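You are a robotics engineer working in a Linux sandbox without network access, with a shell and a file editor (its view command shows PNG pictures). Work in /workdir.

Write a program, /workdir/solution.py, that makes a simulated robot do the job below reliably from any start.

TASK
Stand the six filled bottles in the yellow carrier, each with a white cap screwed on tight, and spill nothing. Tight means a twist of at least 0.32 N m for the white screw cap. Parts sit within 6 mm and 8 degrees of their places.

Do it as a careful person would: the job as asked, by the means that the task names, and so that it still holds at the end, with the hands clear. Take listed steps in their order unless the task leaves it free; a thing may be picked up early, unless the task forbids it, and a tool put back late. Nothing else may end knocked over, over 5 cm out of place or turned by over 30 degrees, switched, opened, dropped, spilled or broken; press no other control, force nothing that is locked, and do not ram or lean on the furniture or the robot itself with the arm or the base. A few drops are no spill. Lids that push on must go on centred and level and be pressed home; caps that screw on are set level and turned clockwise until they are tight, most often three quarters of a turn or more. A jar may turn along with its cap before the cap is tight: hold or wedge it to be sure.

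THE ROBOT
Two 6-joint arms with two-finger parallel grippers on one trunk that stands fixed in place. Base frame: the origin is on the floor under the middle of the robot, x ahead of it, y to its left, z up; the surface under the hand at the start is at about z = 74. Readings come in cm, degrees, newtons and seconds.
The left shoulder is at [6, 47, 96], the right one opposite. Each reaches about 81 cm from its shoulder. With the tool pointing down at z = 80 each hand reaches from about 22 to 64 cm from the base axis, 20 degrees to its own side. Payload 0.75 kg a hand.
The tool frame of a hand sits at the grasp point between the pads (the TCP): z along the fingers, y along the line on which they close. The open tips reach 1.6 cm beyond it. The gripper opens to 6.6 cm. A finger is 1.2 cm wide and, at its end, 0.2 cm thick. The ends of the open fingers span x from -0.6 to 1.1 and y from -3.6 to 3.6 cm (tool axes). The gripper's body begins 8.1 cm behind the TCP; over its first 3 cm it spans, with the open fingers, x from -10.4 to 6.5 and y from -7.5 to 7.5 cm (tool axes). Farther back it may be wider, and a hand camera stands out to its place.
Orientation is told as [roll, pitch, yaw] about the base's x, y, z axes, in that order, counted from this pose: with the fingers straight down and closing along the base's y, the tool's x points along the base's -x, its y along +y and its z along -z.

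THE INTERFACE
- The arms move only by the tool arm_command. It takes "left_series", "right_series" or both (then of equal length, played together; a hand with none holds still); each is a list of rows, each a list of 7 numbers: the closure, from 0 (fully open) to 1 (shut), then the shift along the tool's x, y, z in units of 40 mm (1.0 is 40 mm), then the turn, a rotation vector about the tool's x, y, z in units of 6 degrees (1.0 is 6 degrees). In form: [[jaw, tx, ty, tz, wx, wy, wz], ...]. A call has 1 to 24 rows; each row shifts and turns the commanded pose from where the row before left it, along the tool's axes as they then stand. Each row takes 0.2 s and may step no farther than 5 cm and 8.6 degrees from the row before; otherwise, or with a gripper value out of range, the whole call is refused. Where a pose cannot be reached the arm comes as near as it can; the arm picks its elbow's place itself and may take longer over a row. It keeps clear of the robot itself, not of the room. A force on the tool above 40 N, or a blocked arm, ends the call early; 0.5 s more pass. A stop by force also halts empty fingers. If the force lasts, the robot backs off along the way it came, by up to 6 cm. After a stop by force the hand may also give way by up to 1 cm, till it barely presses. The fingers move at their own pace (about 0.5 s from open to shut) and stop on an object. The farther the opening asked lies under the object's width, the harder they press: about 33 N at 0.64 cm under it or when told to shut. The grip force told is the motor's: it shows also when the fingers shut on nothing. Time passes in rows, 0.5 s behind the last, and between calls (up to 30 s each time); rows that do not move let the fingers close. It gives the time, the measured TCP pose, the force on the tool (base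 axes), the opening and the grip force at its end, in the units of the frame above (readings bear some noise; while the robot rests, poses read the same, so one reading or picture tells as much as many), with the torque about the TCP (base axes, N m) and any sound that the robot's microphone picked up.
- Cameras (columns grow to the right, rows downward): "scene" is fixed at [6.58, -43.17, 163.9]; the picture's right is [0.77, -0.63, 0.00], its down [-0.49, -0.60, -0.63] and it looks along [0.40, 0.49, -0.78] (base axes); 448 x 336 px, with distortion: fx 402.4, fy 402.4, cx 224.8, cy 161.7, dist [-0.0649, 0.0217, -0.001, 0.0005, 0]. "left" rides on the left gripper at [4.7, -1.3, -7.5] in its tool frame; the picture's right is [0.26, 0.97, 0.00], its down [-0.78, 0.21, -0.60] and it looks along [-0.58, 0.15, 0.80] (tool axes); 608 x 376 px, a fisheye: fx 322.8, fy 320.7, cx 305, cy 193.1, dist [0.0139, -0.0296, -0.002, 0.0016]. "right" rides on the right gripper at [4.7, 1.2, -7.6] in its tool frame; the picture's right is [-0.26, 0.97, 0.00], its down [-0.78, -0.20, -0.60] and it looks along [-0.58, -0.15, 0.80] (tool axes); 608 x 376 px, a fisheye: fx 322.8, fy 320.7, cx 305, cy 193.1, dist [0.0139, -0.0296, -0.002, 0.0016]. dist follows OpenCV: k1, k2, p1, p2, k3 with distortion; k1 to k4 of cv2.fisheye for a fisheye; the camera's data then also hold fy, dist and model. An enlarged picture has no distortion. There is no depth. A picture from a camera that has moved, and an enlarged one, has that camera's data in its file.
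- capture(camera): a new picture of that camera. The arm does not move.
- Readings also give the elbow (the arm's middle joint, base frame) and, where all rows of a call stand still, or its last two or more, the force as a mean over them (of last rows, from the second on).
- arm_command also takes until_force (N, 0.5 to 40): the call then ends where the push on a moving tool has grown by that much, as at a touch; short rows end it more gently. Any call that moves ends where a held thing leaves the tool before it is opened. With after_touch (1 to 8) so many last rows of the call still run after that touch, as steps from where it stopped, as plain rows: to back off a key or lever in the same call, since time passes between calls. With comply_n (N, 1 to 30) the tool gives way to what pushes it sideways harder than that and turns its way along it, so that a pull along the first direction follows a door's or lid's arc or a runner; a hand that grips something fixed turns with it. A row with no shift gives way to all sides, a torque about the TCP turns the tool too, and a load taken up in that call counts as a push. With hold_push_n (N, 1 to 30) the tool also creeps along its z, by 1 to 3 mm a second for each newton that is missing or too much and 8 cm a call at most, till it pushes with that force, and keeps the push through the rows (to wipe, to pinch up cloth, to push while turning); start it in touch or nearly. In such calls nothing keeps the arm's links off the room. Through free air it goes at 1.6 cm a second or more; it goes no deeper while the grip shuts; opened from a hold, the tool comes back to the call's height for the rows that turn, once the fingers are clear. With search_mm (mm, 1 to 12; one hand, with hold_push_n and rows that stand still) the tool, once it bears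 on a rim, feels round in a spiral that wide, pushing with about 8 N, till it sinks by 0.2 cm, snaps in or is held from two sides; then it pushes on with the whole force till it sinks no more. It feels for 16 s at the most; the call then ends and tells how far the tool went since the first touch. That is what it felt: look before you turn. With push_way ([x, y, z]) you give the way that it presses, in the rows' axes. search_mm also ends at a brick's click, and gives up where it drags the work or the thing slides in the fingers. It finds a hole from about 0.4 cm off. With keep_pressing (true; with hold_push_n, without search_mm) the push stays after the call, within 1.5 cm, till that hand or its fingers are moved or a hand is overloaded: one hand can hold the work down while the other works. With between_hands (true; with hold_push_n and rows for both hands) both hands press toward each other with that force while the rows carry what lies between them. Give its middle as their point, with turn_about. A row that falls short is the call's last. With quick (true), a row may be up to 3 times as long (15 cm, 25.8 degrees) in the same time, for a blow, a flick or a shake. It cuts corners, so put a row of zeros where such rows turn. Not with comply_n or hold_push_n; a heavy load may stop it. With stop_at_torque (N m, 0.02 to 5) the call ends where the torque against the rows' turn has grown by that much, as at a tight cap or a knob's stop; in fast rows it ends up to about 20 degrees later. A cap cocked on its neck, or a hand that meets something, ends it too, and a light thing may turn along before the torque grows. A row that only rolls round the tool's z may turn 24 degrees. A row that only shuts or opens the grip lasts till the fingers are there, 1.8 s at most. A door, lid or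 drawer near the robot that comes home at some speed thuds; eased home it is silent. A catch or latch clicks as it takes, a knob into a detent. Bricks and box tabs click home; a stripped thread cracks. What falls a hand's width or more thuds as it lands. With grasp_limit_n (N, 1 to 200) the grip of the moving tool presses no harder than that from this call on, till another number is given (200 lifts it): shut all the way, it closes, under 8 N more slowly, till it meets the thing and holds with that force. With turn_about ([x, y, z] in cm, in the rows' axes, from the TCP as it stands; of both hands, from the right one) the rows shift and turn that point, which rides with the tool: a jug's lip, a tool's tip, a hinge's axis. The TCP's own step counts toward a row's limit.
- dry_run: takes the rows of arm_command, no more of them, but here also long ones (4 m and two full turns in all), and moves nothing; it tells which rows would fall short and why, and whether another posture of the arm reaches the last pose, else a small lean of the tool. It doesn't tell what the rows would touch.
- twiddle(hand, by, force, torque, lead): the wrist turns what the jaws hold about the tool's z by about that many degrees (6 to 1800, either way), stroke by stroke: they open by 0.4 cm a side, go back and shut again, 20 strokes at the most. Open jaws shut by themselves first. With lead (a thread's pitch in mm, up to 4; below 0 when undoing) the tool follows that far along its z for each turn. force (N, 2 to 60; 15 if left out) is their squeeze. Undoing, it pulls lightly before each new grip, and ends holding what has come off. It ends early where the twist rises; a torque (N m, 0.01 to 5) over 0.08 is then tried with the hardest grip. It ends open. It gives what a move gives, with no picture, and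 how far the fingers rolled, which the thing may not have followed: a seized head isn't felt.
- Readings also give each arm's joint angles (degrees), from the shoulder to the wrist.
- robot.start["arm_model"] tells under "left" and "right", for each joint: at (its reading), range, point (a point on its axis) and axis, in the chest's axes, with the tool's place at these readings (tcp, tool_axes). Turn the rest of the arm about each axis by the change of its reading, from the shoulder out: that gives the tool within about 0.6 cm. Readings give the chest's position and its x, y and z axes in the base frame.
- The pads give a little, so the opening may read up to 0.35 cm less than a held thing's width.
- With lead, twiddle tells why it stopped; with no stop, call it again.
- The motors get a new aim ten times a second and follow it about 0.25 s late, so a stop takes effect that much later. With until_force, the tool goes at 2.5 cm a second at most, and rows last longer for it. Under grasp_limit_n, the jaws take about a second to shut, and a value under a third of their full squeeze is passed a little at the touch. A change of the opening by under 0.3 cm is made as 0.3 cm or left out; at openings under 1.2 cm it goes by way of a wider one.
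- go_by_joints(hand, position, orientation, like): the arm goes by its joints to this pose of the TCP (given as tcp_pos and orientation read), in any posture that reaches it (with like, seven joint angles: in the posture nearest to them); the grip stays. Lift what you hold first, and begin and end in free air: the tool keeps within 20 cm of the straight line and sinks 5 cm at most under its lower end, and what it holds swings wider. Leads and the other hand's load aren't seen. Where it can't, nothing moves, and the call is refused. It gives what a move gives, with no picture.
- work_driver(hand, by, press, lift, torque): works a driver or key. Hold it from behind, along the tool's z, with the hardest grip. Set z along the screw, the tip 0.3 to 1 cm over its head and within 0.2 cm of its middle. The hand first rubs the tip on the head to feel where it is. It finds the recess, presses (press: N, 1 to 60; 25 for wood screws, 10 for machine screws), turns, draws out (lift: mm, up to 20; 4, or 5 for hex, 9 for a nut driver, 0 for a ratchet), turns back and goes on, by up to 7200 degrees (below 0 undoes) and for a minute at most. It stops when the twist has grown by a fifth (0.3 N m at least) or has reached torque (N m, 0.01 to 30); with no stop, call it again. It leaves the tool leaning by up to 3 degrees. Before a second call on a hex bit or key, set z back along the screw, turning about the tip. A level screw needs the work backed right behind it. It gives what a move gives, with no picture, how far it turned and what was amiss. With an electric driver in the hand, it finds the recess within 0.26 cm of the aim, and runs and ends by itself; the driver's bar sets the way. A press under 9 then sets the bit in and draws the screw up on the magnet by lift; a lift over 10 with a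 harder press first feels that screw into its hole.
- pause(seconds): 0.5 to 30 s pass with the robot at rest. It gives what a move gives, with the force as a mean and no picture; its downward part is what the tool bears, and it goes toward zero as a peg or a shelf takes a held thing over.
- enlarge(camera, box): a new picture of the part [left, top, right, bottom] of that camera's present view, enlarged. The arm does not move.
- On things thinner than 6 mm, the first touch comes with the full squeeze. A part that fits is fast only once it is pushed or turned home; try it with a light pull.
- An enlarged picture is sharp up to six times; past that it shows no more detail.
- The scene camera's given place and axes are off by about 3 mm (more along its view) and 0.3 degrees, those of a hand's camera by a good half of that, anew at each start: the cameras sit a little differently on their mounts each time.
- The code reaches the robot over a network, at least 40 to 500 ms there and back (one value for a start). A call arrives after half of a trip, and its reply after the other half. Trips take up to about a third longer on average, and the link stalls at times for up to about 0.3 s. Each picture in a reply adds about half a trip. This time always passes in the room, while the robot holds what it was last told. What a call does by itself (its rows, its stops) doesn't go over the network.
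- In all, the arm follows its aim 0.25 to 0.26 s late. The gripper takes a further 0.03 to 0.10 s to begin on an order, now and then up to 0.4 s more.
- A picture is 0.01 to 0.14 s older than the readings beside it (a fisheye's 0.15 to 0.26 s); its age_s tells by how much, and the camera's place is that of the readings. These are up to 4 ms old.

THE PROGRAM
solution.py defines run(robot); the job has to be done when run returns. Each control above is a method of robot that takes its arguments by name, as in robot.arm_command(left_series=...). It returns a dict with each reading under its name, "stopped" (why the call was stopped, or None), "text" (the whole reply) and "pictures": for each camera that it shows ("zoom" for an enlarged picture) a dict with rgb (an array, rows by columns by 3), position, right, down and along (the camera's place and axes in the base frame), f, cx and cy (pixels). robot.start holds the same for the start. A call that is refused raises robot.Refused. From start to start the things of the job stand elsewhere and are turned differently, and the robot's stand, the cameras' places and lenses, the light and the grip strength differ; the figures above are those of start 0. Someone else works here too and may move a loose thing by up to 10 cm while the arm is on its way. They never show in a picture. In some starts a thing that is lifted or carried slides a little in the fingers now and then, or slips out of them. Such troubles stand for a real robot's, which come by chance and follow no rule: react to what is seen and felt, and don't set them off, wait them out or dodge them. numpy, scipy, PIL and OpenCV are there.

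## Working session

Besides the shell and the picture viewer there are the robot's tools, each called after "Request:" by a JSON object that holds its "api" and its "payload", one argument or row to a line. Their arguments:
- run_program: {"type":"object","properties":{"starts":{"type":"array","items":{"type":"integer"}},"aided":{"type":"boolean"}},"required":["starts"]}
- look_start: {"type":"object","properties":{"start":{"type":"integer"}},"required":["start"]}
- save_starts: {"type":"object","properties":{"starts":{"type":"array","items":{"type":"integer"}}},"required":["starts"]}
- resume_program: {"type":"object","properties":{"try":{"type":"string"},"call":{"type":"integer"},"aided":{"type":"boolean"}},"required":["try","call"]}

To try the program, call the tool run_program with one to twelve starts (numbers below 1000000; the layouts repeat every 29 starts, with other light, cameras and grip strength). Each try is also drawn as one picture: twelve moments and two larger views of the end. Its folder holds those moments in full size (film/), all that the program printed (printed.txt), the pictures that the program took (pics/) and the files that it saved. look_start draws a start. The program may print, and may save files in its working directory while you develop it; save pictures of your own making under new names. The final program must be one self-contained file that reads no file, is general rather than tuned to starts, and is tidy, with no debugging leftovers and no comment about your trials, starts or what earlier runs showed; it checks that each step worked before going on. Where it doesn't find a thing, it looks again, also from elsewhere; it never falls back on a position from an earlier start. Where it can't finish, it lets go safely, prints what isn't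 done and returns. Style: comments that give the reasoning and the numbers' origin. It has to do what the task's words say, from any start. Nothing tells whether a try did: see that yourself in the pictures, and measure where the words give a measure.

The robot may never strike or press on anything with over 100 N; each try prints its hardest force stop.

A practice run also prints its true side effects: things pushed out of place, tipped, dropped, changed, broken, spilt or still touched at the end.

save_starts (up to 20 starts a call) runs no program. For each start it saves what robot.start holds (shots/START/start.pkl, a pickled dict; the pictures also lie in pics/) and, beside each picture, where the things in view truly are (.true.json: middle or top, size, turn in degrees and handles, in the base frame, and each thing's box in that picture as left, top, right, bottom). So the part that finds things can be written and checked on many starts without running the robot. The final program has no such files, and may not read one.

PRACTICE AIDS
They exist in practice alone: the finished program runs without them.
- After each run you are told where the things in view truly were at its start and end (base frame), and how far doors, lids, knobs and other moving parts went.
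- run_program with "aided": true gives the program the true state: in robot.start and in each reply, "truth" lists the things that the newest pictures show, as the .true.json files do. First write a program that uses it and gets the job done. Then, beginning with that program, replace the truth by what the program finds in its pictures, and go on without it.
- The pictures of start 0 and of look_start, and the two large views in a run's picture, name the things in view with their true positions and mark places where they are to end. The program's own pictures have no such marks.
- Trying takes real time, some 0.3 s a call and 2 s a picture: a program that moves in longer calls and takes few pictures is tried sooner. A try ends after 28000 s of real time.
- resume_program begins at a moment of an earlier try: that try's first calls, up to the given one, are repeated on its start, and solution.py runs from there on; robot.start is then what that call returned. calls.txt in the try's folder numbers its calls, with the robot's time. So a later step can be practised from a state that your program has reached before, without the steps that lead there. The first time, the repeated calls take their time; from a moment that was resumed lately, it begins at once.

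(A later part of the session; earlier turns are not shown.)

```bash
cd /workdir; cat dev/src/c_vision.py dev/src/d_find.py
```

```text
# ------------------------------------------------------------------------------------ seeing

RING = turn(2, np.arange(0, 360, 4.0))[:, :, 0]


class View:
    """A hand camera's picture. Its pose follows the arm's calibration as that is refined."""

    def __init__(self, arm, picture):
        self.arm, self.picture = arm, picture
        eye, eye_axes = camera_pose(picture)
        axes = eye_axes @ arm.eye_axes.T
        self.joints = arm.solve(eye - axes @ arm.eye, axes, true=False)
        self.update()

        rgb = cv2.GaussianBlur(picture['rgb'].astype(np.float32), (0, 0), 0.8)
        top, bottom = rgb.max(2), rgb.min(2)
        grey = rgb[(top - bottom < 0.3 * top) & (top > 40) & (top < 235)]
        # Most of the room is grey, which gives the colour cast and the exposure: grey becomes 1.
        r, g, b = cv2.split(rgb / (grey.mean(0) if len(grey) else np.float32(128)))
        self.layers = {
            'blue': b - r,
            'not blue': r - b,
            'yellow': (r + g) / 2 - b,
            'white': np.minimum(r, b),
            'dark': -g,
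            'is blue': ((b - r > 0.15 * (b + r) + 0.03) & (g - r > 0.3 * (b - r))).astype(np.float32),
            'is yellow': ((b < 0.42 * r) & (g > 0.6 * r) & (g < 0.98 * r) & (r > 0.25)).astype(np.float32),
        }
        self.hidden = np.zeros(r.shape, np.uint8)

    def hide_hands(self, other):
        """Leave out what the fingers, a cap between them and the other arm cover."""
        arm = self.arm
        parts = [np.vstack(pair) for side in (-1, 1) for finger in [finger_points(arm.gap, side)]
                 for pair in zip(finger[:-1], finger[1:])]
        if arm.holding:
            parts.append(np.vstack([1.7 * RING + z * Z for z in (0.3, 2.0)]))
        for part in parts:
            pixels = self.pixels((part - arm.eye) @ arm.eye_axes).astype(np.int32)
            cv2.fillConvexPoly(self.hidden, cv2.convexHull(pixels), 1)
        self.hidden = cv2.dilate(self.hidden, np.ones((9, 9), np.uint8))
        points, radii = body(other, other.joints, other.gap)
        sizes = self.picture['f'] * np.maximum(radii, 1.7) / length(points - self.eye)
        for pixel, size in zip(self.project(points).astype(int), sizes.astype(int)):
            cv2.circle(self.hidden, pixel.tolist(), int(size), 1, -1)

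    def update(self):
        self.eye, self.axes = self.arm.camera(self.joints)

    def pixels(self, points):
        """Pixels of points in the camera's frame, by OpenCV's fisheye model."""
        picture = self.picture
        off_axis = np.maximum(length(points[..., :2]), 1e-9)
        angle = np.minimum(np.arctan2(off_axis, points[..., 2]), 1.5)
        radius = angle * np.polyval(list(picture['dist'][::-1]) + [1], angle ** 2)
        return (points[..., :2] * (radius / off_axis)[..., None] * [picture['f'], picture['fy']]
                + [picture['cx'], picture['cy']])

    def project(self, points):
        return self.pixels((points - self.eye) @ self.axes)

    def sample(self, layer, pixels):
        """A layer's values; NaN outside the picture and behind the fingers."""
        where = [pixels[..., 1], pixels[..., 0]]
        values = map_coordinates(self.layers[layer], where, order=1, cval=np.nan)
        return np.where(map_coordinates(self.hidden, where, order=0, cval=1), np.nan, values)


def mean_seen(values, axis=-1):
    """The mean of the values that are not NaN, and the share of those."""
    seen = np.isfinite(values)
    return np.where(seen, values, 0).sum(axis) / np.maximum(seen.sum(axis), 1), seen.mean(axis)


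class Box:
    """An upright box with its origin in the middle of its underside."""

    def __init__(self, size, layer, contrast, corner):
        self.corners = grid([-0.5, 0.5], [-0.5, 0.5], [0, 1]) * size
        self.layer, self.contrast, self.corner = layer, contrast, corner

    def outline(self, eye):
        """Points on the outline seen from eye, and outward normals (all in the box's frame)."""
        middle = self.corners.mean(0)
        rays = self.corners - eye
        along = unit(middle - eye)
        across = unit(np.cross(along, X + 0.3 * Y))
        flat = np.c_[rays @ across, rays @ np.cross(along, across)] / (rays @ along)[:, None]
        hull = self.corners[cv2.convexHull(flat.astype(np.float32), returnPoints=False)[:, 0]]
        points, normals = [], []
        for a, b in zip(hull, np.roll(hull, -1, 0)):
            normal = unit(np.cross(b - a, a - eye))
            for distance in np.arange(self.corner, length(b - a) - self.corner, 0.5):
                points.append(a + distance * unit(b - a))
                normals.append(normal * np.sign(normal @ (a - middle)))
        return np.array(points), np.array(normals)


class Round:
    """A body of revolution about z, given by its (radius, height) profile from the bottom up."""

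    def __init__(self, profile, layer, contrast):
        self.profile, self.layer, self.contrast = profile, layer, contrast
        step = np.diff(profile, axis=0)
        slope = np.degrees(np.arctan2(-step[:, 0], step[:, 1]))   # of the normal, above the level
        rings = []
        for i, (a, b) in enumerate(zip(profile[:-1], profile[1:])):
            rings += [(*point, slope[i]) for point in between(a, b, int(length(b - a) / 0.25) + 1)]
            if i + 1 < len(slope):                                # a fan of normals at each corner
                rings += [(*b, s) for s in np.arange(slope[i] + 4, slope[i + 1], 4)]
        rings = np.array([ring for ring in rings if abs(ring[2]) < 89])
        spin = turn(2, np.arange(0, 360, 4.0))
        tilt = np.radians(rings[:, 2])
        self.points = inverse(spin @ np.array([rings[:, 0], 0 * tilt, rings[:, 1]])).reshape(-1, 3)
        self.normals = inverse(spin @ np.array([np.cos(tilt), 0 * tilt, np.sin(tilt)])).reshape(-1, 3)

    def outline(self, eye):
        """The points where rays from eye graze the body and meet no other part of it."""
        grazing = np.abs((unit(self.points - eye) * self.normals).sum(1)) < 0.04
        points, normals = self.points[grazing], self.normals[grazing]
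        rays = points - eye
        share = (self.profile[:, 1] - eye[2]) / np.where(np.abs(rays[:, 2:]) < 1e-6, 1e-6, rays[:, 2:])
        passes = length(eye[:2] + share[..., None] * rays[:, None, :2]) - self.profile[:, 0]
        free = passes.min(1) > -0.03
        return points[free], normals[free]


class Bore:
    """The hole in an open neck, with the origin at the mouth. Through it the blue wall is not seen."""
    layer, contrast = 'not blue', 0.1
    radius, depth = 1.05, 2.4

    def outline(self, eye):
        """The part of either end's rim that shows through the other end."""
        normals, heights = np.vstack([RING, RING]), np.repeat([0, -self.depth], len(RING))
        points = self.radius * normals + heights[:, None] * Z
        crossing = eye + (points - eye) * ((heights[::-1] - eye[2]) / (heights - eye[2]))[:, None]
        shows = length(crossing[:, :2]) < self.radius
        return points[shows], normals[shows]


def bottle_profile():
    """The bottle's outline as measured in side views, with the origin at its mouth."""
    height, radius = np.array([(0, 2.3), (0.3, 2.9), (1.1, 3.24), (8.5, 3.24), (10.5, 3.1), (12, 2.8),
                               (13.6, 2.6), (15.2, 2.8), (17.7, 3.2), (19.2, 2.95), (20.3, 2.3),
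                               (21.3, 1.35)]).T
    heights = np.linspace(0, height[-1], 72)
    body = np.c_[PchipInterpolator(height, radius)(heights), heights]
    neck = [(1.33, 21.78), (1.6, 21.8), (1.6, 21.96), (1.35, 21.98), (1.35, 23.2), (1.28, BOTTLE_HEIGHT),
            (0, BOTTLE_HEIGHT)]
    return np.vstack([(0, 0), body, neck]) - [0, BOTTLE_HEIGHT]


def cap_profile(low, high):
    return np.array([(0, low), (CAP_RADIUS, low), (CAP_RADIUS, high), (0, high)])


# Each shape names the layer in which it stands out, and the least step there that is its edge.
CARRIER = Box(CARRIER_SIZE, 'yellow', 0.08, corner=0.5)
BOARD = Box(BOARD_SIZE, 'dark', 0.08, corner=2.5)
BOTTLE = Round(bottle_profile(), 'blue', 0.06)
CAPPED_BOTTLE = Round(bottle_profile()[:-4], 'blue', 0.06)
BORE = Bore()
# A cap's side may be lit or in shade, so only its top is used; the origin is the top's middle.
CAP = Round(cap_profile(-0.04, 0), 'white', 0.1)
SCREWED_CAP = Round(cap_profile(CAP_RISE - 0.04, CAP_RISE), 'white', 0.1)   # from the mouth
WHOLE_CAP = Round(cap_profile(-CAP_HEIGHT, 0), 'white', 0.06)


def upright(position):
    return np.r_[position, 0, 0, 0]


def placed(pose, points):
    """Points of a thing in the base frame; a pose is a position and a rotation vector."""
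    return pose[:3] + points @ rotation(pose[3:]).T


def outline_in(view, shape, pose):
    """A thing's outline in a picture: its points about 3 pixels apart, their pixels and normals."""
    points, normals = shape.outline((view.eye - pose[:3]) @ rotation(pose[3:]))
    pixels = view.project(placed(pose, points))
    keep = np.unique((pixels // 3).astype(int) @ [1, 10000], return_index=True)[1]
    outward = unit(view.project(placed(pose, points[keep] + 0.01 * normals[keep])) - pixels[keep])
    return points[keep], pixels[keep], outward


class Edges:
    """The edges that a picture shows within reach pixels of a thing's expected outline."""

    def __init__(self, view, shape, pose, reach):
        self.view, self.pose = view, pose
        points, pixels, outward = outline_in(view, shape, pose)
        offsets = np.arange(-reach - 1.5, reach + 1.6, 0.5)
        profile = view.sample(shape.layer, pixels[:, None] + outward[:, None] * offsets[:, None])
        self.visible = np.isfinite(profile[:, len(offsets) // 2]).sum()
        steps, offsets = np.nan_to_num(profile[:, :-4] - profile[:, 4:]), offsets[2:-2]
        best = 1 + (steps * (1 - 0.3 * (offsets / reach) ** 2))[:, 1:-1].argmax(1)
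        before, peak, after = (steps[np.arange(len(best)), best + i] for i in (-1, 0, 1))
        found = (peak > shape.contrast) & (peak > np.maximum(before, after)) & (before * after != 0)
        offset = offsets[best] + 0.25 * (before - after) / np.minimum(before - 2 * peak + after, -1e-6)
        self.points, self.outward = points[found], outward[found]
        self.pixels = (pixels + outward * offset[:, None])[found]

    def misses(self):
        return ((self.view.project(placed(self.pose, self.points)) - self.pixels) * self.outward).sum(1)

    def support(self):
        """The share of the visible outline that has an edge within a pixel or half a millimetre."""
        pixel_size = length(self.pose[:3] - self.view.eye) / self.view.picture['f']
        return (np.abs(self.misses()) < max(1.0, 0.07 / pixel_size)).sum() / max(self.visible, 25)


def adjust(unknowns, misses, scale):
    """Gauss-Newton steps, in place, that heed misses the less the farther they lie beyond scale.

    unknowns lists (values, expected values, spreads); a spread of 0 keeps that value as it is.
    """
    free = [(values, i, expected[i], spread[i]) for values, expected, spread in unknowns
            for i in np.flatnonzero(spread)]
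    now, slopes = misses(), []
    for values, i, _, _ in free:
        values[i] += 1e-3
        slopes.append((misses() - now) / 1e-3)
        values[i] -= 1e-3
    slopes = np.array(slopes)
    firmness = np.array([spread ** -2.0 for _, _, _, spread in free])
    strayed = np.array([values[i] - expected for values, i, expected, _ in free])
    step = np.zeros(len(free))
    for _ in range(8):
        weighted = slopes / (1 + ((now + step @ slopes) / scale) ** 2) / max(scale, 1.0) ** 2
        step = np.linalg.solve(weighted @ slopes.T + np.diag(firmness), -weighted @ now - firmness * strayed)
    for (values, i, _, _), change in zip(free, step):
        values[i] += change


def fit(views, shapes, expected, spread, reaches=(8, 5, 3, 2.5)):
    """The pose at which a thing's outlines lie on the pictures' edges, and each view's support."""
    pose = np.array(expected, float)
    for reach in reaches:
        edges = [Edges(view, shape, pose, reach) for view in views for shape in shapes]
        adjust([(pose, expected, np.array(spread))], lambda: np.concatenate([e.misses() for e in edges]),
               max(0.5, reach / 4))
    return pose, np.array([e.support() for e in edges]).reshape(len(views), -1).mean(1)


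def best_fit(views, shapes, guesses, spread, reaches=(8, 5, 3, 2.5)):
    """The best of the fits from several guesses; the first stands unless another is clearly better."""
    fits = [fit(views, shapes, guess, spread, reaches) for guess in guesses]
    return max(fits, key=lambda found: found[1].mean() + 0.08 * (found is fits[0]))


def peaks(places, scores, least, apart, most=None):
    """The best-scoring places, no two of them nearer than apart."""
    found = []
    for place in np.array(places)[np.argsort(-np.array(scores))][:np.sum(np.greater(scores, least))]:
        if len(found) == most:
            break
        if all(length(place[:2] - other[:2]) > apart for other in found):
            found.append(place)
    return found


def search(views, shape, layer, poses, depth, most=1):
    """Of many level poses, those where layer most often steps down across the outline (2 depth wide)."""
    scores = np.zeros(len(poses))
    for view, yaw in product(views, np.unique(poses[:, 5])):
        chosen, axes = poses[:, 5] == yaw, turn(2, yaw)
        points, normals = shape.outline((view.eye - poses[:, :3].mean(0)) @ axes)
        every = slice(None, None, len(points) // 50 + 1)
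        inside, outside = (view.sample(layer, view.project(
            poses[chosen, None, :3] + (points + side * depth * normals)[every] @ axes.T)) for side in (-1, 1))
        scores[chosen] += np.clip(np.nan_to_num(inside - outside), -0.15, 0.15).mean(1)
    return peaks(poses, scores, -np.inf, 2.0, most)


def poses_around(pose, reach, step, yaws=(0,)):
    shifts = np.arange(-reach, reach + step / 2, step)
    return pose + grid(shifts, shifts, [0], [0], [0], yaws)


def spot_carrier(views):
    """Roughly where the carrier is: the place whose surroundings are yellow in most pictures."""
    places = grid(np.arange(25, 71, 1.5), np.arange(-40, 41, 1.5), [BOARD_TOP])
    inside = grid([-5, 0, 5], [-8, -4, 0, 4, 8], [3, 7])
    score = sum(np.nan_to_num(view.sample('is yellow', view.project(places[:, None] + inside))).mean(1)
                for view in views)
    if score.max() < 0.4:
        return None
    return np.r_[places[score > 0.9 * score.max()].mean(0), 0, 0, 0]


def carrier_shift(view, carrier):
    """By how many pixels the carrier stands off its expected place in a picture."""
    shape = np.zeros(view.hidden.shape, np.uint8)
    cv2.fillConvexPoly(shape, cv2.convexHull(outline_in(view, CARRIER, carrier)[1].astype(np.int32)), 1)
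    pattern = 2.0 * shape - cv2.dilate(shape, np.ones((15, 15), np.uint8))
    reach = 90                              # 16 degrees: twice the readings' worst error
    match = cv2.matchTemplate(np.pad(view.layers['is yellow'], reach), pattern.astype(np.float32), cv2.TM_CCORR)
    return np.array(cv2.minMaxLoc(match)[3]) - reach


def calibrate(arms, views, carrier):
    """Fit both arms' errors, the carrier's pose and the board's to all pictures at once."""
    def renewed(misses):
        for view in views:
            view.update()
        return np.concatenate([miss() for miss in misses])

    def refine(things, reaches):
        for reach in reaches:
            edges = [Edges(view, shape, pose, reach) for view in views for shape, pose in things]
            adjust(errors + [(pose, pose.copy(), level) for _, pose in things],
                   lambda: renewed([e.misses for e in edges]), max(0.4, reach / 5))
            renewed([list])
        return np.array([e.support() for e in edges]).reshape(len(views), -1)

    errors = [(arm.calibration, np.zeros(15), CALIBRATION_SPREAD) for arm in arms]
    level = np.array([10.0, 10, 0, 0, 0, 10])
    middle = CARRIER_SIZE * Z / 2
    for scale in (25, 10, 5):
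        seen = [view.project(carrier[:3] + middle) + carrier_shift(view, carrier) for view in views]
        adjust(errors + [(carrier, carrier.copy(), level)], lambda: renewed(
            [lambda: np.ravel([v.project(carrier[:3] + middle) - s for v, s in zip(views, seen)])]), scale)
        renewed([list])
        carrier = search(views, CARRIER, 'is yellow', poses_around(
            carrier * [1, 1, 1, 1, 1, 0], 2, 1, np.arange(-90, 90, 7.5)), 1.0)[0]
    refine([(CARRIER, carrier)], (16, 11, 7, 4))
    boards = search(views[::2], BOARD, 'dark', poses_around(
        upright([*carrier[:2], TABLE]), 18, 1.5, np.arange(-21, 22, 3)), 1.2, most=8)
    board = best_fit(views, [BOARD], boards, level, (12, 7, 4, 2.5))[0]
    support = refine([(CARRIER, carrier), (BOARD, board)], (3, 2.5))
    return carrier, board, support[:, 0]


def box_distance(points, pose, size):
    """Signed distance to a level box that stands at pose; on the plan only, for 2-D points."""
    n = points.shape[-1]
    beyond = np.abs((points - (pose[:3] + size * Z / 2)[:n]) @ turn(2, pose[5])[:n, :n]) - size[:n] / 2
    return length(np.maximum(beyond, 0)) + np.minimum(beyond.max(-1), 0)


def ground(places, board):
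    """The height of the board or the table under these places."""
    return np.where(box_distance(places[..., :2], board, BOARD_SIZE) < 0, BOARD_TOP, TABLE)


def off_board(place, board):
    """The level direction that leads away from the board's nearest edge."""
    probes = place[:2] + 0.1 * RING[:, :2]
    return RING[box_distance(probes, board, BOARD_SIZE).argmax()]


def leans(top):
    return np.isclose(top[2], CAP_LEVELS[2])


def blueness(views, mouths):
    """Which share of a bottle at each of these places is blue, and how many pictures' worth saw it."""
    heights = np.arange(2, 20.1, 2.25) - BOTTLE_HEIGHT
    blue = seen = 0
    for view in views:
        across = unit(np.cross(Z, mouths - view.eye))[:, None, None] * np.array([-2.0, 0, 2])[:, None]
        pixels = view.project(mouths[:, None, None] + heights[:, None, None] * Z + across)
        visible = view.sample('is yellow', pixels) < 0.5     # what the carrier hides tells nothing
        blue += np.where(visible, view.sample('is blue', pixels), 0).mean((1, 2))
        seen += visible.mean((1, 2))
    return blue / np.maximum(seen, 1e-6), seen


def whiteness(views, tops):
    """How surely there is a white disc at each of these places: up to 0.25 if many pictures agree."""
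    ring = turn(2, np.arange(0, 360, 45))[:, :, 0]
    contrasts = []
    for view in views:
        middle = view.project(tops[:, None] + 0.85 * ring)
        inside = view.sample('white', middle).min(1)
        outside = np.sort(view.sample('white', view.project(tops[:, None] + 2.3 * ring)))[:, 5]
        covered = (view.sample('is blue', middle) + view.sample('is yellow', middle)).max(1) > 0.5
        contrasts.append(np.where(covered, np.nan, (inside - outside) / (inside + outside + 1e-6)))
    contrast, share = mean_seen(np.clip(contrasts, -0.05, 0.25), 0)
    return contrast * share / (share + 1.5 / len(views))


def fit_cap(views, top, board, reaches):
    """A loose cap's top, and each view's support."""
    if leans(top):      # by 20 to 40 degrees, so that it may show its side alone
        expected = np.r_[top, 30 * np.cross(Z, off_board(top, board))]
        pose, support = fit(views, [WHOLE_CAP], expected, [1, 1, 0, 5, 5, 0], reaches)
    else:
        pose, support = fit(views, [CAP], upright(top), [1, 1, 0, 0, 0, 0], reaches)
    return pose[:3], support


def borne_out(fits, least, apart):
    """The places of those fits that two pictures bear out."""
    scores = [support.mean() if np.sort(support)[-2] > least else 0 for _, support in fits]
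    return peaks([pose[:3] for pose, _ in fits], scores, 0, apart)


def find_things(views, carrier, board, bottles, caps):
    """The mouths of the bottles outside the carrier and the tops of the loose caps.

    Where such things were last seen is tried too, besides the places that the pictures suggest.
    Near the board's edge a thing may stand on either level, so each is tried.
    """
    def places(step, height, room):
        plan = grid(np.arange(board[0] - 19, board[0] + 26, step), np.arange(-54, 54, step))
        plan = plan[box_distance(plan, carrier, CARRIER_SIZE) > room]
        return np.c_[plan, ground(plan, board) + height]

    mouths = places(1.0, BOTTLE_HEIGHT, 2.0)
    blue, seen = blueness(views, mouths)
    bottles = bottles + peaks(mouths, blue * np.minimum(seen / 1.5, 1), 0.75, 4.0, most=12)
    tops = places(0.5, CAP_HEIGHT, 1.0)
    caps = caps + peaks(tops, whiteness(views, tops), 0.02, 2.8, most=12)
    reaches = 6, 4, 2.5
    bottles = [fit(views, [BOTTLE], upright([*guess[:2], level + BOTTLE_HEIGHT]), [2, 2, 0, 0, 0, 0], reaches)
               for guess, level in product(bottles, (TABLE, BOARD_TOP))]
    caps = [fit_cap(views, np.r_[guess[:2], level], board, reaches) for guess in caps
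            for level in CAP_LEVELS[:3 if abs(box_distance(guess[:2], board, BOARD_SIZE)) < 3 else 2]]
    for top, support in caps:       # a patch of table seen through a slot of the carrier looks like a cap
        support *= [box_distance(between(top, view.eye, 40), carrier, CARRIER_SIZE).min() > 0 for view in views]
    return borne_out(bottles, 0.3, 5.8), borne_out(caps, 0.5, 2.8)


def has_cap(views, mouth):
    """Whether two pictures show a cap's top over this mouth, and few show a bare blue neck."""
    pose, support = fit(views, [SCREWED_CAP], upright(mouth), [0.4, 0.4, 0.15, 0, 0, 0], (6, 4, 2.5))
    bare = mean_seen(np.concatenate([view.sample('is blue', view.project(pose[:3] + 0.5 * RING)) for view in views]))[0]
    return np.sort(support)[-2] > 0.5 and bare < 0.4


def find_hanging(view, expected):
    """The pose of a bottle that hangs by its top, perhaps askew; as expected if it is not seen well."""
    tilts = sorted(grid([0], [0], [0], [-6, 0, 6], [-6, 0, 6], [0]), key=length)
    pose, support = best_fit([view], [CAPPED_BOTTLE], [expected + tilt for tilt in tilts],
                             [0.2, 0.2, 0.3, 1.5, 1.5, 0], (16, 10, 6, 4, 2.5))
    return pose if support[0] > 0.3 else expected


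def find_carrier(views, last):
    """The carrier where it was, or wherever within 11 cm it fits better; and its support."""
    moved = search(views, CARRIER, 'is yellow', poses_around(last, 11, 1, np.arange(-30, 31, 10)), 1.0, most=2)
    pose, support = best_fit(views, [CARRIER], [last] + moved, [1, 1, 0, 0, 0, 3])
    return pose, support.mean()


def find_board(views, last, carrier, last_carrier):
    """The board where it was, or where it is if it has shifted with the carrier on it."""
    swing = (carrier - last_carrier) * [0, 0, 0, 0, 0, 1]
    along = np.r_[carrier[:3] + turn(2, swing[5]) @ (last - last_carrier)[:3], (last + swing)[3:]]
    return best_fit(views, [BOARD], [last, along], [1, 1, 0, 0, 0, 3], (12, 7, 4, 2.5))[0]


def carrier_is_gone(view, carrier):
    """Whether a picture that takes in most of the carrier's place fails to show it there."""
    if Edges(view, CARRIER, carrier, 2.5).visible < 0.7 * len(outline_in(view, CARRIER, carrier)[0]):
        return False
    return fit([view], [CARRIER], carrier, [0.3, 0.3, 0, 0, 0, 1])[1][0] < 0.17
```

```bash
cd /workdir; cat dev/src/e_plan.py
```

```text
# ---------------------------------------------------------------------------------- planning

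CEILING = 102.5         # free of the bottles (99.3) and of the leaflet behind them (100.5)
STAND_OFF = 6.0         # how far back along the tool a hand stops to look before it grips
NECK_GAP, CAP_GAP = 5.0, 4.6
PAD_MIDDLE = 0.6        # beyond the TCP
MARGINS = 1.2, 0.6      # room to keep round a hand: a generous one, and one for tight places
LOW_LIFT = 2.3          # a foot this high passes over loose caps
HIGH_LIFT = 11.2        # and this high it passes 2 cm over the carrier's rim

Grip = namedtuple('Grip', 'arm thing axes')
Carry = namedtuple('Carry', 'arm bottle goal lift dip path')
Capping = namedtuple('Capping', 'capper hold pick')


class World:
    """What stands where. A bottle is given by the middle of its mouth, a cap by that of its top."""

    def __init__(self, carrier, board, loose=(), caps=(), filled=()):
        self.carrier, self.board, self.caps = carrier, board, list(caps)
        self.loose = list(loose)        # the bottles outside the carrier
        self.filled = set(filled)       # the numbers of the cells that hold one

    @property
    def bottles(self):
        return self.loose + list(self.cells()[sorted(self.filled)])

    def moved(self, thing, *place):
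        """The world with a thing put at place, or taken out if none is given."""
        def swap(things):
            return [new for old in things for new in (place if old is thing else [old])]
        return World(self.carrier, self.board, swap(self.loose), swap(self.caps), self.filled)

    def cells(self):
        """Where the mouths of the six stowed bottles belong."""
        plan = grid([-0.5, 0.5], [-1, 0, 1], [0]) * CELL_PITCH
        return placed(self.carrier, plan + (CELL_FLOOR + BOTTLE_HEIGHT) * Z)

    def cell_at(self, mouth):
        """The number of the cell at this place, or None."""
        distances = length((self.cells() - mouth)[:, :2])
        return int(distances.argmin()) if distances.min() < CELL_PITCH / 2 else None

    def free_cells(self):
        """The cells to fill next: the far row first, as a filled near row bars the way to it."""
        free = [cell for number, cell in enumerate(self.cells()) if number not in self.filled]
        return [cell for cell in free if cell[0] > max(other[0] for other in free) - CELL_PITCH / 2]

    def spots(self, step, radius, height):
        """Places on the board where a thing of this radius fits, and how much room it has there."""
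        reach = BOARD_SIZE[:2] / 2 - radius - 0.3
        places = placed(self.board, grid(*[np.linspace(-r, r, int(2 * r / step) + 1) for r in reach], [0]))
        places[:, 2] = BOARD_TOP + height
        room = np.min([gap_to(self.bottles, places) - BOTTLE_RADIUS, gap_to(self.caps, places) - CAP_RADIUS,
                       box_distance(places[:, :2], self.carrier, CARRIER_SIZE)], 0) - radius
        return places[room > 0.8], room[room > 0.8]

    def room(self, arm, joints, gap):
        """How far the arm stays from everything at these joints; -inf where they are not usable."""
        points, radii = body(arm, np.nan_to_num(joints), gap)
        x, y, z = np.moveaxis(points, -1, 0)
        # The leaflet leans back from 3 cm behind the board. Only fingers may come near the ground.
        leaflet = np.maximum(self.board[0] + 18.5 + 0.45 * (z - TABLE) - x, np.abs(y - self.board[1]) - 25)
        board_edge = np.where(z < BOARD_TOP, box_distance(points[..., :2], self.board, BOARD_SIZE), np.inf)
        is_finger = np.arange(len(radii)) < 2 * finger_points(gap, 1)[..., 0].size
        room = np.where(is_finger, board_edge, np.minimum(z - BOARD_TOP, leaflet))
        room = np.minimum(room, np.maximum(x - 18.3, z - 83.3))     # the robot's own platform
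        room = np.minimum(room, box_distance(points, self.carrier, CARRIER_SIZE))
        for a, b, c in self.bottles:
            radius = np.clip(c - z - 0.2, CAP_RADIUS, BOTTLE_RADIUS)
            room = np.minimum(room, np.maximum(np.hypot(x - a, y - b) - radius, z - c - CAP_RISE))
        for a, b, c in self.caps:
            room = np.minimum(room, np.maximum(np.hypot(x - a, y - b) - CAP_RADIUS, z - c))
        return np.where(usable(joints), (room - radii).min(-1), -np.inf)


def gap_to(things, places):
    """The distance on the plan from places to the nearest of things."""
    return np.min([length((places - thing)[..., :2]) for thing in things] + [np.full(places.shape[:-1], 99.0)], 0)


def raised(joints, degrees):
    """The hands work at shoulder height, so this one joint lifts them straight up from anywhere."""
    return joints - np.multiply.outer(degrees, [0, 1, 0, 0, 0, 0])


def lowest(arm, joints):
    points, radii = body(arm, joints, FULL_GAP)
    return (points[..., 2] - radii).min(-1)


def overhead(arm, joints):
    """These joints, raised just enough to be above everything."""
    options = raised(joints, np.arange(0, 60, 2.0))
    return options[np.argmax(lowest(arm, options) > CEILING)]


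def way_overhead(arm, goal):
    """The stations from here to goal: up, across above everything, and down."""
    start, end = overhead(arm, arm.joints), overhead(arm, goal)
    for extra in (0, 5, 10, 18, 30):
        if lowest(arm, raised(between(start, end, 24), extra)).min() > CEILING - 0.5:
            break
    return raised(start, extra), raised(end, extra), goal


def room_to_grip(world, arm, position, axes, gap):
    """The least room on the way to each of these grips: down from above, then along the tool."""
    line = arm.solve(position - np.multiply.outer([0, STAND_OFF / 2, STAND_OFF], axes[..., 2]), axes)
    descent = raised(line[-1][None], np.arange(3, 28, 3.0)[:, None])
    return world.room(arm, np.concatenate([line, descent]), gap).min(0)


def top_grip(mouth, axes):
    """The TCP for holding a neck or its cap: the pads' middle 0.5 cm under the mouth."""
    return mouth - 0.5 * Z - PAD_MIDDLE * axes[..., 2]


def waist_grip(mouth, axes):
    return mouth + (WAIST_HEIGHT - BOTTLE_HEIGHT) * Z - PAD_MIDDLE * axes[..., 2]


def cap_grip(top, axes):
    """The TCP for taking a loose cap, with the finger tips 0.25 cm off the ground."""
    base = BOARD_TOP if leans(top) else top[2] - CAP_HEIGHT
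    height = base + 0.25 - 1.6 * axes[..., 2, 2] - 0.85 * axes[..., 2, 0]
    return (top - 1.1 * axes[..., 2]) * [1, 1, 0] + height[..., None] * Z


def over(places, lift):
    """Where the mouth of a bottle is that is lifted over these places."""
    return places * [1, 1, 0] + (BOARD_TOP + BOTTLE_HEIGHT + lift) * Z


def route(world, start, goal, lift):
    """A lifted bottle's mouth along a short and roomy way, or None; a high way passes over the carrier."""
    places = np.vstack([start, goal, world.cells(),
                        placed(world.board, grid(np.linspace(-12, 12, 11), np.linspace(-29, 29, 21), [0])),
                        placed(world.carrier, grid([-12, 12], [-CELL_PITCH, 0, CELL_PITCH], [0]))])
    nodes = places[:, :2]
    legs = nodes - nodes[:, None]

    def passes(things, radius):
        nearest = np.full(legs.shape[:2], 99.0)
        for thing in things:
            offset = (thing[:2] - nodes)[:, None]
            share = np.clip((offset * legs).sum(-1) / np.maximum((legs * legs).sum(-1), 1e-9), 0, 1)
            nearest = np.minimum(nearest, length(offset - share[..., None] * legs))
        return nearest - radius - BOTTLE_RADIUS

    room, toll = passes(world.bottles, BOTTLE_RADIUS), 1.0
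    if lift == LOW_LIFT:
        walls = box_points(-CARRIER_SIZE[:2] / 2, CARRIER_SIZE[:2] / 2, 2.5)
        room = np.minimum(room, passes(placed(world.carrier, np.c_[walls, 0 * walls[:, 0]]), 0.2))
        toll = 1 + 2 * (passes(world.caps, CAP_RADIUS) < 0.5)   # should it slip, it had better land flat
    # Neighbours in the carrier leave 0.8 cm. A toll of 5 cm for each corner keeps the way simple.
    wide_enough = room > min(0.4, room[0, 0] - 0.01)
    cost = np.where(wide_enough, 5 + length(legs) * (toll + 3 * np.maximum(2.5 - room, 0) ** 2), 0)
    total, before = dijkstra(cost, indices=0, return_predecessors=True)
    if not np.isfinite(total[1]):
        return None
    way, node = [places[1:2]], 1
    while node:
        way.append(between(places[node], places[before[node]], int(length(legs[node, before[node]]) / 1.2) + 1))
        node = before[node]
    return over(np.vstack(way)[::-1], lift)


def carry_joints(arm, mouth, dip, swing):
    """The joints that hold a bottle's mouth here, the hand swung aside from the arm's direction."""
    axes = tool_axes(bearing(mouth - arm.shoulder) + swing, dip)
    return arm.solve(top_grip(mouth, axes), axes)


def carry_path(arm, mouths, dip, swings, lean):
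    """The joints along a bottle's way, for a shoulder that starts at this lean.

    Once the shoulder leans beyond its lifting limit it has to stay there: the hand then brings
    the bottle inward by swinging farther aside.
    """
    path, farther = [], np.copysign(np.arange(0, 130, 0.5), swings[0])
    for mouth, swing in zip(mouths, swings):
        options = carry_joints(arm, mouth, dip, swing + farther)
        path.append(options[np.argmax((options[:, 1] >= lean) | (lean < LIFTING_LIMIT))])
        lean = path[-1][1] if lean < LIFTING_LIMIT else max(lean, options[0, 1])


def room_at_top(world, arm, mouth, joints):
    """The room for taking a bottle by its top, or leaving it, with the tool as these joints turn it."""
    axes = arm.chain(np.nan_to_num(joints))[1]
    return np.where(usable(joints), room_to_grip(world, arm, top_grip(mouth, axes), axes, NECK_GAP), -np.inf)


def slack(joints):
    """How far the wrist stays short of its reach, scaled so that the margins ask for 43 and 34 degrees
    of elbow. A straighter arm can only lower a bottle by drawing its shoulder back, and is too weak for it."""
    return (joints[..., 2] - 25) / 15


def room_to_carry(world, arm, path, goal):
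    return min(world.room(arm, path, 3.0).min(), room_at_top(world, arm, goal, path[-1:])[0])


def plan_carry(world, arms, bottle, goal, lift, margin):
    """How to take a bottle by its top to goal: the joints along the lifted way, or None.

    The tool keeps its dip, so the bottle stays upright, and swings freely about the vertical.
    """
    others = world.moved(bottle)
    mouths = route(others, bottle, goal, lift)
    if mouths is None:
        return None
    dips, swings = grid(np.arange(30, 61, 5.0), np.arange(-40, 41, 10.0)).T

    def ease(arm, end, over):
        """Room counts most; then a bent elbow and wrist and a shoulder with strength to spare."""
        joints = carry_joints(arm, over, dips, swings)
        room, joints = room_at_top(others, arm, end, joints), np.nan_to_num(joints)
        room = np.minimum(room, slack(joints))
        strain = np.maximum(joints[:, 1] - LIFTING_LIMIT + 2, 0)
        score = np.minimum(room, 2.5) + np.minimum(joints[:, [2, 4]], [50, 35]).sum(1) / 30 - strain / 6
        return np.where(room > margin, score, -np.inf)

    options = []
    for arm in arms:
        firsts, lasts = ease(arm, bottle, mouths[0]), ease(arm, goal, mouths[-1])
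        leans = carry_joints(arm, bottle, dips, swings)[:, 1] + 1.5      # as it sags under the load
        for a, b in np.argwhere((dips[:, None] == dips) & np.isfinite(firsts)[:, None]):
            # From far out the swing at the goal is not free, and the way is the last resort.
            last = lasts[b] if leans[a] < LIFTING_LIMIT else -5 if a == b else -np.inf
            score = firsts[a] + last - abs(dips[a] - 42) / 20 - abs(swings[a] - swings[b]) / 60 - abs(swings[b]) / 200
            if np.isfinite(score):
                options.append((-score, arm, dips[a], np.linspace(swings[a], swings[b], len(mouths)), leans[a]))
    for _, arm, dip, swung, lean in sorted(options, key=lambda option: option[0])[:40]:
        path = carry_path(arm, mouths, dip, swung, lean)
        if min(room_to_carry(others, arm, path, goal), slack(path).min()) > margin:
            return Carry(arm, bottle, goal, lift, dip, path)
    return None


def plan_onward(world, carry, goals):
    """A new way for a bottle that is already in the hand, to the first of goals that it can get to."""
    arm = carry.arm
    position, axes = arm.pose()
    here = position - top_grip(np.zeros(3), axes)
    swing = (bearing(axes[:, 2]) - bearing(here - arm.shoulder) + 180) % 360 - 180
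    for goal in goals:
        mouths = route(world, here, goal, carry.lift)
        for last in sorted(range(-40, 41, 10), key=lambda s: abs(s - swing)) if mouths is not None else ():
            path = carry_path(arm, mouths, carry.dip, np.linspace(swing, last, len(mouths)), arm.joints[1])
            if min(room_to_carry(world, arm, path, goal), slack(path[-1])) > 0.2:
                return carry._replace(goal=goal, path=path)
    return None


def swing_for(world, arm, axes, mouth, goal, lift):
    """These axes, swung aside as little as the shoulder needs to bring mouth (tool frame) over goal."""
    options = turn(2, sorted(np.arange(-40, 41, 2.0), key=abs)) @ axes
    lean = arm.solve(over(goal, lift) - options @ mouth, options)[:, 1]
    able = (lean > arm.joints[1] - 0.6) | (arm.joints[1] < LIFTING_LIMIT)
    room = world.room(arm, arm.solve(goal - options @ mouth, options), NECK_GAP)
    return options[np.argmax(able & (room > 0.3))]


def plan_retreat(world, carry, tried):
    """The way back to where the bottle stood, or else to a roomy place nearby, or into a cell."""
    spots, room = world.spots(2.0, BOTTLE_RADIUS, BOTTLE_HEIGHT)
    ease = 4 * np.minimum(room, 3.5) - length(spots - carry.arm.pose()[0])
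    cells = world.free_cells() if carry.lift == HIGH_LIFT else []
    goals = [carry.bottle] + peaks(spots, ease, -np.inf, 3.0, most=40) + cells
    return plan_onward(world, carry, [goal for goal in goals if gap_to(tried, goal) > 3])


def plan_stowing(world, arms, bottle, margin):
    """The way into a free cell, the one hardest to reach first."""
    for cell in sorted(world.free_cells(), key=lambda c: -min(length(c - arm.shoulder) for arm in arms)):
        carry = plan_carry(world, arms, bottle, cell, HIGH_LIFT, margin)
        if carry:
            return carry
    return None


def plan_hold(world, arm, bottle, margin):
    """A grip on the waist. It dips by only 10 degrees, to stay under the hand that caps."""
    axes = tool_axes(arm.sign * np.arange(-10, 121, 5.0), 10.0)
    position = waist_grip(bottle, axes)
    room = room_to_grip(world.moved(bottle), arm, position, axes, FULL_GAP)
    joints = np.nan_to_num(arm.solve(position, axes))
    ease = np.minimum(room, 3) + np.minimum(joints[:, [2, 4]], [55, 45]).sum(1) / 30 - np.abs(joints[:, 3:]).max(1) / 100
    return Grip(arm, bottle, axes[np.where(room > margin, ease, -np.inf).argmax()]) if room.max() > margin else None


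def plan_pick(world, arm, cap, margin, dip=90.0):
    """A grip on a loose cap; only an upright one will do for screwing it on."""
    swings = np.arange(0, 360, 15.0) if dip == 90 else np.arange(-60, 61, 10.0)
    axes = tool_axes(bearing(cap - arm.shoulder) + swings, dip)
    room = room_to_grip(world.moved(cap), arm, cap_grip(cap, axes), axes, CAP_GAP)
    if leans(cap):      # its sides are upright only along the edge
        room[np.abs(axes[..., 1] @ off_board(cap, world.board)) > 0.45] = -np.inf
    ease = np.minimum(room, 3) - np.abs(np.nan_to_num(arm.solve(cap_grip(cap, axes), axes)[:, 5])) / 200
    return Grip(arm, cap, axes[ease.argmax()]) if room.max() > margin else None


def reaches_over(arm, mouth):
    """Whether the upright tool can work over this mouth: 5 cm short of its limit at that height."""
    return length((mouth - arm.shoulder)[..., :2]) < 50.5


def plan_capping(world, arms, bottle, capped, margin):
    """Who holds this bottle and who caps it, with which cap (if it has none yet), or None."""
    for capper, holder in permutations(arms):
        hold = reaches_over(capper, bottle) and plan_hold(world, holder, bottle, margin)
        if not hold:
            continue
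        if capped:
            return Capping(capper, hold, None)
        # Caps near the carrier go first: stowed bottles will crowd them.
        for cap in sorted(world.caps, key=lambda top: box_distance(top[:2], world.carrier, CARRIER_SIZE)):
            pick = not leans(cap) and plan_pick(world, capper, cap, margin)
            if pick:
                return Capping(capper, hold, pick)
    return None


def plan_rounds(world, arms, bottles, capped, margin):
    """Ways to get one of these bottles capped and stowed, the shortest first.

    Each is the way to a work place (None if the bottle stands on one) and the capping there.
    """
    options = [(0, bottle, bottle) for bottle in bottles]
    for bottle in bottles:
        spots, room = world.moved(bottle).spots(2.0, BOTTLE_RADIUS, BOTTLE_HEIGHT)
        # The holder needs the spot within 76 cm of its shoulder.
        good = (np.any([reaches_over(arm, spots) for arm in arms], 0) & (length(spots - bottle) > 2)
                & np.all([length(spots - arm.shoulder) < 76 for arm in arms], 0))
        cost = length(spots - bottle) + 4 * np.maximum(3.5 - room, 0) + 0.5 * spots[:, 0]
        options += [(cost[(spots == spot).all(1)][0], bottle, spot)
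                    for spot in peaks(spots[good], -cost[good], -np.inf, 2.5)]
    for _, bottle, spot in sorted(options, key=lambda option: option[0]):
        then = world.moved(bottle, spot)
        capping = plan_capping(then, arms, spot, capped, margin)
        carry = None
        if capping and spot is not bottle:
            carry = plan_carry(world, arms, bottle, spot, LOW_LIFT, margin)
        if capping and (carry or spot is bottle) and plan_stowing(then, arms, spot, margin):
            yield carry, capping


def plan_cap_move(world, arms, bottles, capped, margin):
    """Grips to take up and set down a cap that is in the way or that no upright tool can get at."""
    for cap in world.caps:
        without = world.moved(cap)
        picks = [(pick, dip) for dip, arm in product((70.0, 90.0, 55.0, 45.0), arms)
                 for pick in [plan_pick(world, arm, cap, margin, dip)] if pick]
        for carry, capping in plan_rounds(without, arms, bottles, True, margin) if picks else ():
            then = without.moved(carry.bottle, carry.goal, carry.bottle) if carry else without
            spots, room = then.spots(2.0, CAP_RADIUS, CAP_HEIGHT)
            ease = np.minimum(room, 4) + np.minimum(gap_to(then.bottles, spots), 15) - length(spots - cap) / 20
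            ease[length((spots - capping.capper.shoulder)[:, :2]) > 55] = -np.inf
            for spot in peaks(spots, ease, -np.inf, 3.0, most=12):
                if not capped and not plan_pick(then, capping.capper, spot, margin + 0.5):
                    continue
                for pick, dip in picks:
                    put = plan_pick(without, pick.arm, spot, margin, dip)
                    if put:
                        return pick, put
    return None


def plan_cap_return(world, arm):
    """Where to set down a cap that is left in the upright hand."""
    spots, room = world.spots(2.0, CAP_RADIUS, CAP_HEIGHT)
    ease = np.minimum(room, 4) + np.minimum(gap_to(world.bottles, spots), 15)
    for spot in peaks(spots, ease, -np.inf, 3.0):
        grip = plan_pick(world, arm, spot, MARGINS[0])
        if grip:
            return grip
    raise Trouble('there is no room to set the cap down')
```

```bash
cd /workdir; sed -n 1,290p dev/src/f_job.py
```

```text
# ----------------------------------------------------------------------------------- the job

# Places of the right hand's camera and its roll; the left hand's are the mirror image. The first
# set turns every joint widely while the carrier stays in sight, as the calibration needs.
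CARRIER_VIEWS = [((22, -5, 114), 0), ((24, 6, 116), 50), ((21, 4, 118), 150), ((26, -24, 118), 140),
                 ((40, -20, 116), 30), ((30, -31, 116), -100), ((54, -39, 116), -110)]
SIDE_VIEWS = [(30, -44, 126), (22, -18, 126), (32, -12, 121)]
# For a view of one bottle: how far the camera stands back from it and aside, and how high.
NEAR_VIEWS = [(22, 18, 116), (14, 26, 116), (24, 6, 116), (24, 28, 120), (4, 30, 118), (30, 12, 124),
              (16, 38, 122)]
CLOSING_IN = (16, 10, 6, 4, 2.5)    # pixels: the reaches of a fit that may start 1.5 cm off

BOTTLE_SQUEEZE = 19     # holds about 0.5 N m at the waist; the thin wall gives way at about 25 N
CAP_SQUEEZE = 200       # no limit
ON_CAP, ON_NECK = 3.0, 2.5          # the openings that a right grip reads
# The task asks for 0.32 N m. The twist is read to about 0.03, so twice that is added at the least.
ENOUGH_TWIST, AMPLE_TWIST = 0.38, 0.44
ROLL_LIMIT = 165        # of the last joint, either way
LOAD_SAG = 1.1          # how far a hand sinks under a full bottle


class Job:
    def __init__(self, robot):
        self.link = Link(robot)
        self.arms = [Arm(self.link, 'right'), Arm(self.link, 'left')]
        self.world = None
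        self.capped = []        # the capped bottles outside the carrier
        self.tight = False      # whether the cap last put on was felt to be tight

    def other(self, arm):
        return self.arms[arm is self.arms[0]]

    def is_capped(self, bottle):
        return gap_to(self.capped, bottle) < BOTTLE_RADIUS

    def shapes(self, bottle):
        return [CAPPED_BOTTLE, SCREWED_CAP] if self.is_capped(bottle) else [BOTTLE]

    # ---- getting about

    def travel(self, arm, goal):
        arm.glide(*way_overhead(arm, goal))

    def park(self, arm, roll=PARKED[5]):
        goal = np.r_[PARKED[:5], roll]
        if np.abs(arm.joints - goal).max() > 3:
            self.travel(arm, goal)

    def let_go(self, arm, gap):
        """Open and draw the fingers back along the tool."""
        arm.open(gap)
        position, axes = arm.pose()
        arm.line(position - STAND_OFF * axes[:, 2], axes, 0.8)

    def approach(self, arm, position, axes, gap=None):
        """Stop short of a grip and give the picture from there. It looks before it goes down, too."""
        near = arm.solve(position - STAND_OFF * axes[:, 2], axes)
        if not usable(near):
            raise Trouble(f'the {arm.name} arm does not reach {np.round(position, 1)}')
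        above = overhead(arm, near)
        self.travel(arm, above)
        if gap:
            arm.open(gap)
        if near[1] - above[1] > 4:
            self.check(self.look(arm))
        arm.glide(near, step=2.5)
        return self.check(self.look(arm))

    # ---- looking

    def look(self, arm, whole=False):
        self.link.call('pause', seconds=0.5)    # a picture is up to 0.26 s old
        view = View(arm, self.link.call('capture', camera=arm.name)['pictures'][arm.name])
        if not whole:
            view.hide_hands(self.other(arm))
        return view

    def look_from(self, arm, eye, target, roll=0):
        """A list with the view from eye (mirrored for the left hand); empty if the arm cannot go there."""
        joints = arm.aimed_at(np.multiply(eye, [1, arm.sign, 1]), target, arm.sign * roll)
        if not usable(joints):
            return []
        start, end, _ = way_overhead(arm, joints)
        if room_between(arm, np.vstack([between(start, end, 8), joints]), self.other(arm)) < 4:
            return []
        self.travel(arm, joints)
        return [self.look(arm)]

    def look_over(self, arm, mouth):
        """A list with a view of all of a bottle, if possible with no other bottle in front of it."""
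        others = [bottle for bottle in self.world.bottles if length((bottle - mouth)[:2]) > BOTTLE_RADIUS]
        eyes = [(max(mouth[0] - back, 20), min(arm.sign * mouth[1] - aside, 4), height)
                for back, aside, height in NEAR_VIEWS]
        eyes.sort(key=lambda eye: gap_to(others, between(mouth, np.multiply(eye, [1, arm.sign, 1]), 12)[:8]).min() < 5)
        for eye, roll in product(eyes, (0, 60, 120)):
            views = self.look_from(arm, eye, mouth - 12 * Z, roll)
            if views:
                return views
        return []

    def check(self, view):
        """Stop if the carrier or a bottle that this picture should show is not there."""
        blue, seen = blueness([view], np.reshape(self.world.loose, (-1, 3)))
        if ((seen > 0.4) & (blue < 0.4)).any():
            raise Trouble('a bottle is not where it was')
        if carrier_is_gone(view, self.world.carrier):
            raise Trouble('the carrier is not where it was')
        return view

    def locate(self, arm, bottle):
        """Where a bottle stands now, by a view of all of it."""
        for view in self.look_over(arm, bottle):
            pose, support = fit([self.check(view)], self.shapes(bottle), upright(bottle),
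                                [1, 1, 0, 0, 0, 0], CLOSING_IN)
            if support[0] > 0.3:
                return pose
        raise Trouble('the bottle is not where it was')

    def sweep(self, arm, carrier):
        """Views of the arm's side of the table and of the strip in front of the carrier."""
        side = carrier[0] - 4, np.clip(carrier[1] - 23 * arm.sign, -32, 32), 82
        views = [view for eye in SIDE_VIEWS for view in self.look_from(arm, eye, side)]
        return views + self.look_from(arm, (22, -5, 120), (carrier[0] - 12, carrier[1], 76))

    def circle(self, arm, carrier):
        """Views of the carrier from all round."""
        return [view for eye, roll in CARRIER_VIEWS
                for view in self.look_from(arm, eye, carrier[:3] + 5 * Z, roll)]

    def calibrate(self):
        """Calibrate both arms and take stock."""
        for arm in self.arms:
            self.park(arm)
        views, carrier = [], upright([48, 0, BOARD_TOP])     # mid-reach: only where to look first
        for arm in self.arms:
            arm.calibration[:] = 0
            for eye, roll in CARRIER_VIEWS:
                views += self.look_from(arm, eye, carrier[:3] + 5 * Z, roll)
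                spotted = spot_carrier(views)
                carrier = carrier if spotted is None else spotted
            views += self.sweep(arm, carrier)
            self.park(arm)
        carrier, board, support = calibrate(self.arms, views, carrier)
        if np.median(support) < 0.4:
            raise Trouble('the carrier is not found')
        self.world = World(carrier, board)
        if not self.take_stock(views):
            self.survey()

    def survey(self):
        """Find everything anew; from more sides as long as something is missing."""
        views = []
        for arm in self.arms:
            self.park(arm)
            if not arm.holding:
                arm.open()
        for tour in (self.sweep, self.circle):
            for arm in self.arms:
                views += tour(arm, self.world.carrier)
                self.park(arm)
            if self.take_stock(views):
                return

    def take_stock(self, views):
        """Renew the world from these views, and tell whether all twelve things are accounted for."""
        old = self.world
        carrier = find_carrier(views, old.carrier)[0]
        board = find_board(views, old.board, carrier, old.carrier)
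        loose, caps = find_things(views, carrier, board, old.loose, old.caps)
        world = self.world = World(carrier, board, loose, caps)
        world.filled = {number for number, cell in enumerate(world.cells()) if has_cap(views, cell)}
        if len(world.bottles) < 6:      # a cell that was filled counts even if its cap is seen poorly
            world.filled |= old.filled
        self.capped = [bottle for bottle in loose if has_cap(views, bottle)]
        elsewhere = len(self.capped) + len(world.filled) + sum(arm.holding for arm in self.arms)
        return len(world.bottles) == len(caps) + elsewhere == 6

    # ---- loose caps

    def sight_cap(self, view, top):
        top, support = fit_cap([view], top, self.world.board, CLOSING_IN)
        if support[0] < 0.45:
            raise Trouble('the cap is not where it should be')
        return top

    def take_cap(self, grip):
        arm, axes = grip.arm, grip.axes
        view = self.approach(arm, cap_grip(grip.thing, axes), axes, CAP_GAP)
        position = cap_grip(self.sight_cap(view, grip.thing), axes)
        arm.line(position - 1.5 * axes[:, 2], axes)
        arm.line(position, axes, 0.8)
        arm.settle(position, axes, 0.12, 0.15)
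        arm.shut(CAP_SQUEEZE)
        if abs(arm.gap - ON_CAP) > 0.3:
            self.let_go(arm, CAP_GAP)
            raise Trouble('the cap is not in the fingers')
        self.world = self.world.moved(grip.thing)
        arm.line(position + Z, axes, 0.5)
        arm.line(position + Z - STAND_OFF * axes[:, 2], axes, 1.0)

    def put_cap(self, grip):
        arm, axes = grip.arm, grip.axes
        position = cap_grip(grip.thing, axes)
        self.approach(arm, position, axes)
        arm.line(position + Z, axes)
        arm.line(position, axes, 0.5)
        self.let_go(arm, CAP_GAP)
        self.world.caps.append(self.sight_cap(self.look(arm), grip.thing))
        self.park(arm)

    # ---- carrying

    def sight(self, arm, bottle, axes):
        """Stop short of a bottle's top and find its mouth as this hand's own errors place it."""
        pose = upright(bottle)
        for confirmed in (False, True):
            view = self.approach(arm, top_grip(pose[:3], axes), axes, NECK_GAP)
            seen, support = fit([view], self.shapes(bottle), pose, [0.25, 0.25, 0.2, 0, 0, 0], CLOSING_IN)
            if confirmed or (support[0] > 0.4 and length(seen - pose) < 0.8):
                return seen[:3]
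            pose = self.locate(arm, bottle)     # the close view shows too little to settle a doubt

    def carry(self, plan):
        """Take a bottle by its neck or its cap and stand it at the plan's goal."""
        arm, capped = plan.arm, self.is_capped(plan.bottle)
        axes = arm.chain(plan.path[0])[1]
        position = top_grip(self.sight(arm, plan.bottle, axes), axes)
        try:
            arm.line(position, axes, 1.2)
            arm.settle(position, axes)
            arm.shut(CAP_SQUEEZE if capped else BOTTLE_SQUEEZE)
            if abs(arm.gap - (ON_CAP if capped else ON_NECK)) > 0.3:
                raise Trouble('the bottle is not in the fingers')
            self.world = self.world.moved(plan.bottle)
            try:
                goal = self.deliver(plan)
            except Trouble:
                self.retreat(plan)
                raise
        finally:
            self.let_go(arm, NECK_GAP)
        self.capped = [goal] if capped and self.world.cell_at(goal) is None else []
        self.park(arm)

    def retreat(self, plan):
        """Stand down a bottle that is still in the hand wherever that can be done."""
        arm, tried = plan.arm, []
        while arm.holding and len(tried) < 4:
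            way = plan_retreat(self.world, plan, tried)
            if not way:
                break
            tried.append(way.goal)
            try:
                return self.deliver(way)
            except Trouble as trouble:
                print('Trying elsewhere:', trouble)
        if arm.holding:     # rather down on whatever is below than dropped
            position, axes = arm.pose()
            arm.line(over(position, -0.5), axes, 0.5)

    def deliver(self, plan):
        """Lift the held bottle, take it along the plan's way and stand it down; give its place."""
        arm, cell = plan.arm, self.world.cell_at(plan.goal)
        lifted, axes = arm.chain(plan.path[0])[:2]
        arm.line(lifted + LOAD_SAG * Z, axes, 0.8)
        arm.settle(lifted, axes, 0.3, 0.4)
        arm.follow(plan.path)
        for _ in range(3):
            try:
                down = self.aim(plan, cell)
            finally:
                self.park(self.other(arm))
            if self.lower(arm, *down):
                if cell is None:
                    self.world.loose.append(plan.goal)
                else:
                    self.world.filled.add(cell)
                return plan.goal
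        raise Trouble('something is under the bottle')

    def aim(self, plan, cell):
        """Hold the bottle upright over its goal, as the other hand sees it: it may have slid in the
        fingers. Give the tool's pose for standing it down."""
        arm, goal = plan.arm, plan.goal
        position, axes = arm.pose()
        mouth = -top_grip(np.zeros(3), axes) @ axes     # in the tool frame
        for _ in range(4):
            position, axes = arm.pose()
            pose = upright(position + axes @ mouth)
            for view in self.look_over(self.other(arm), goal + plan.lift * Z / 2):
```

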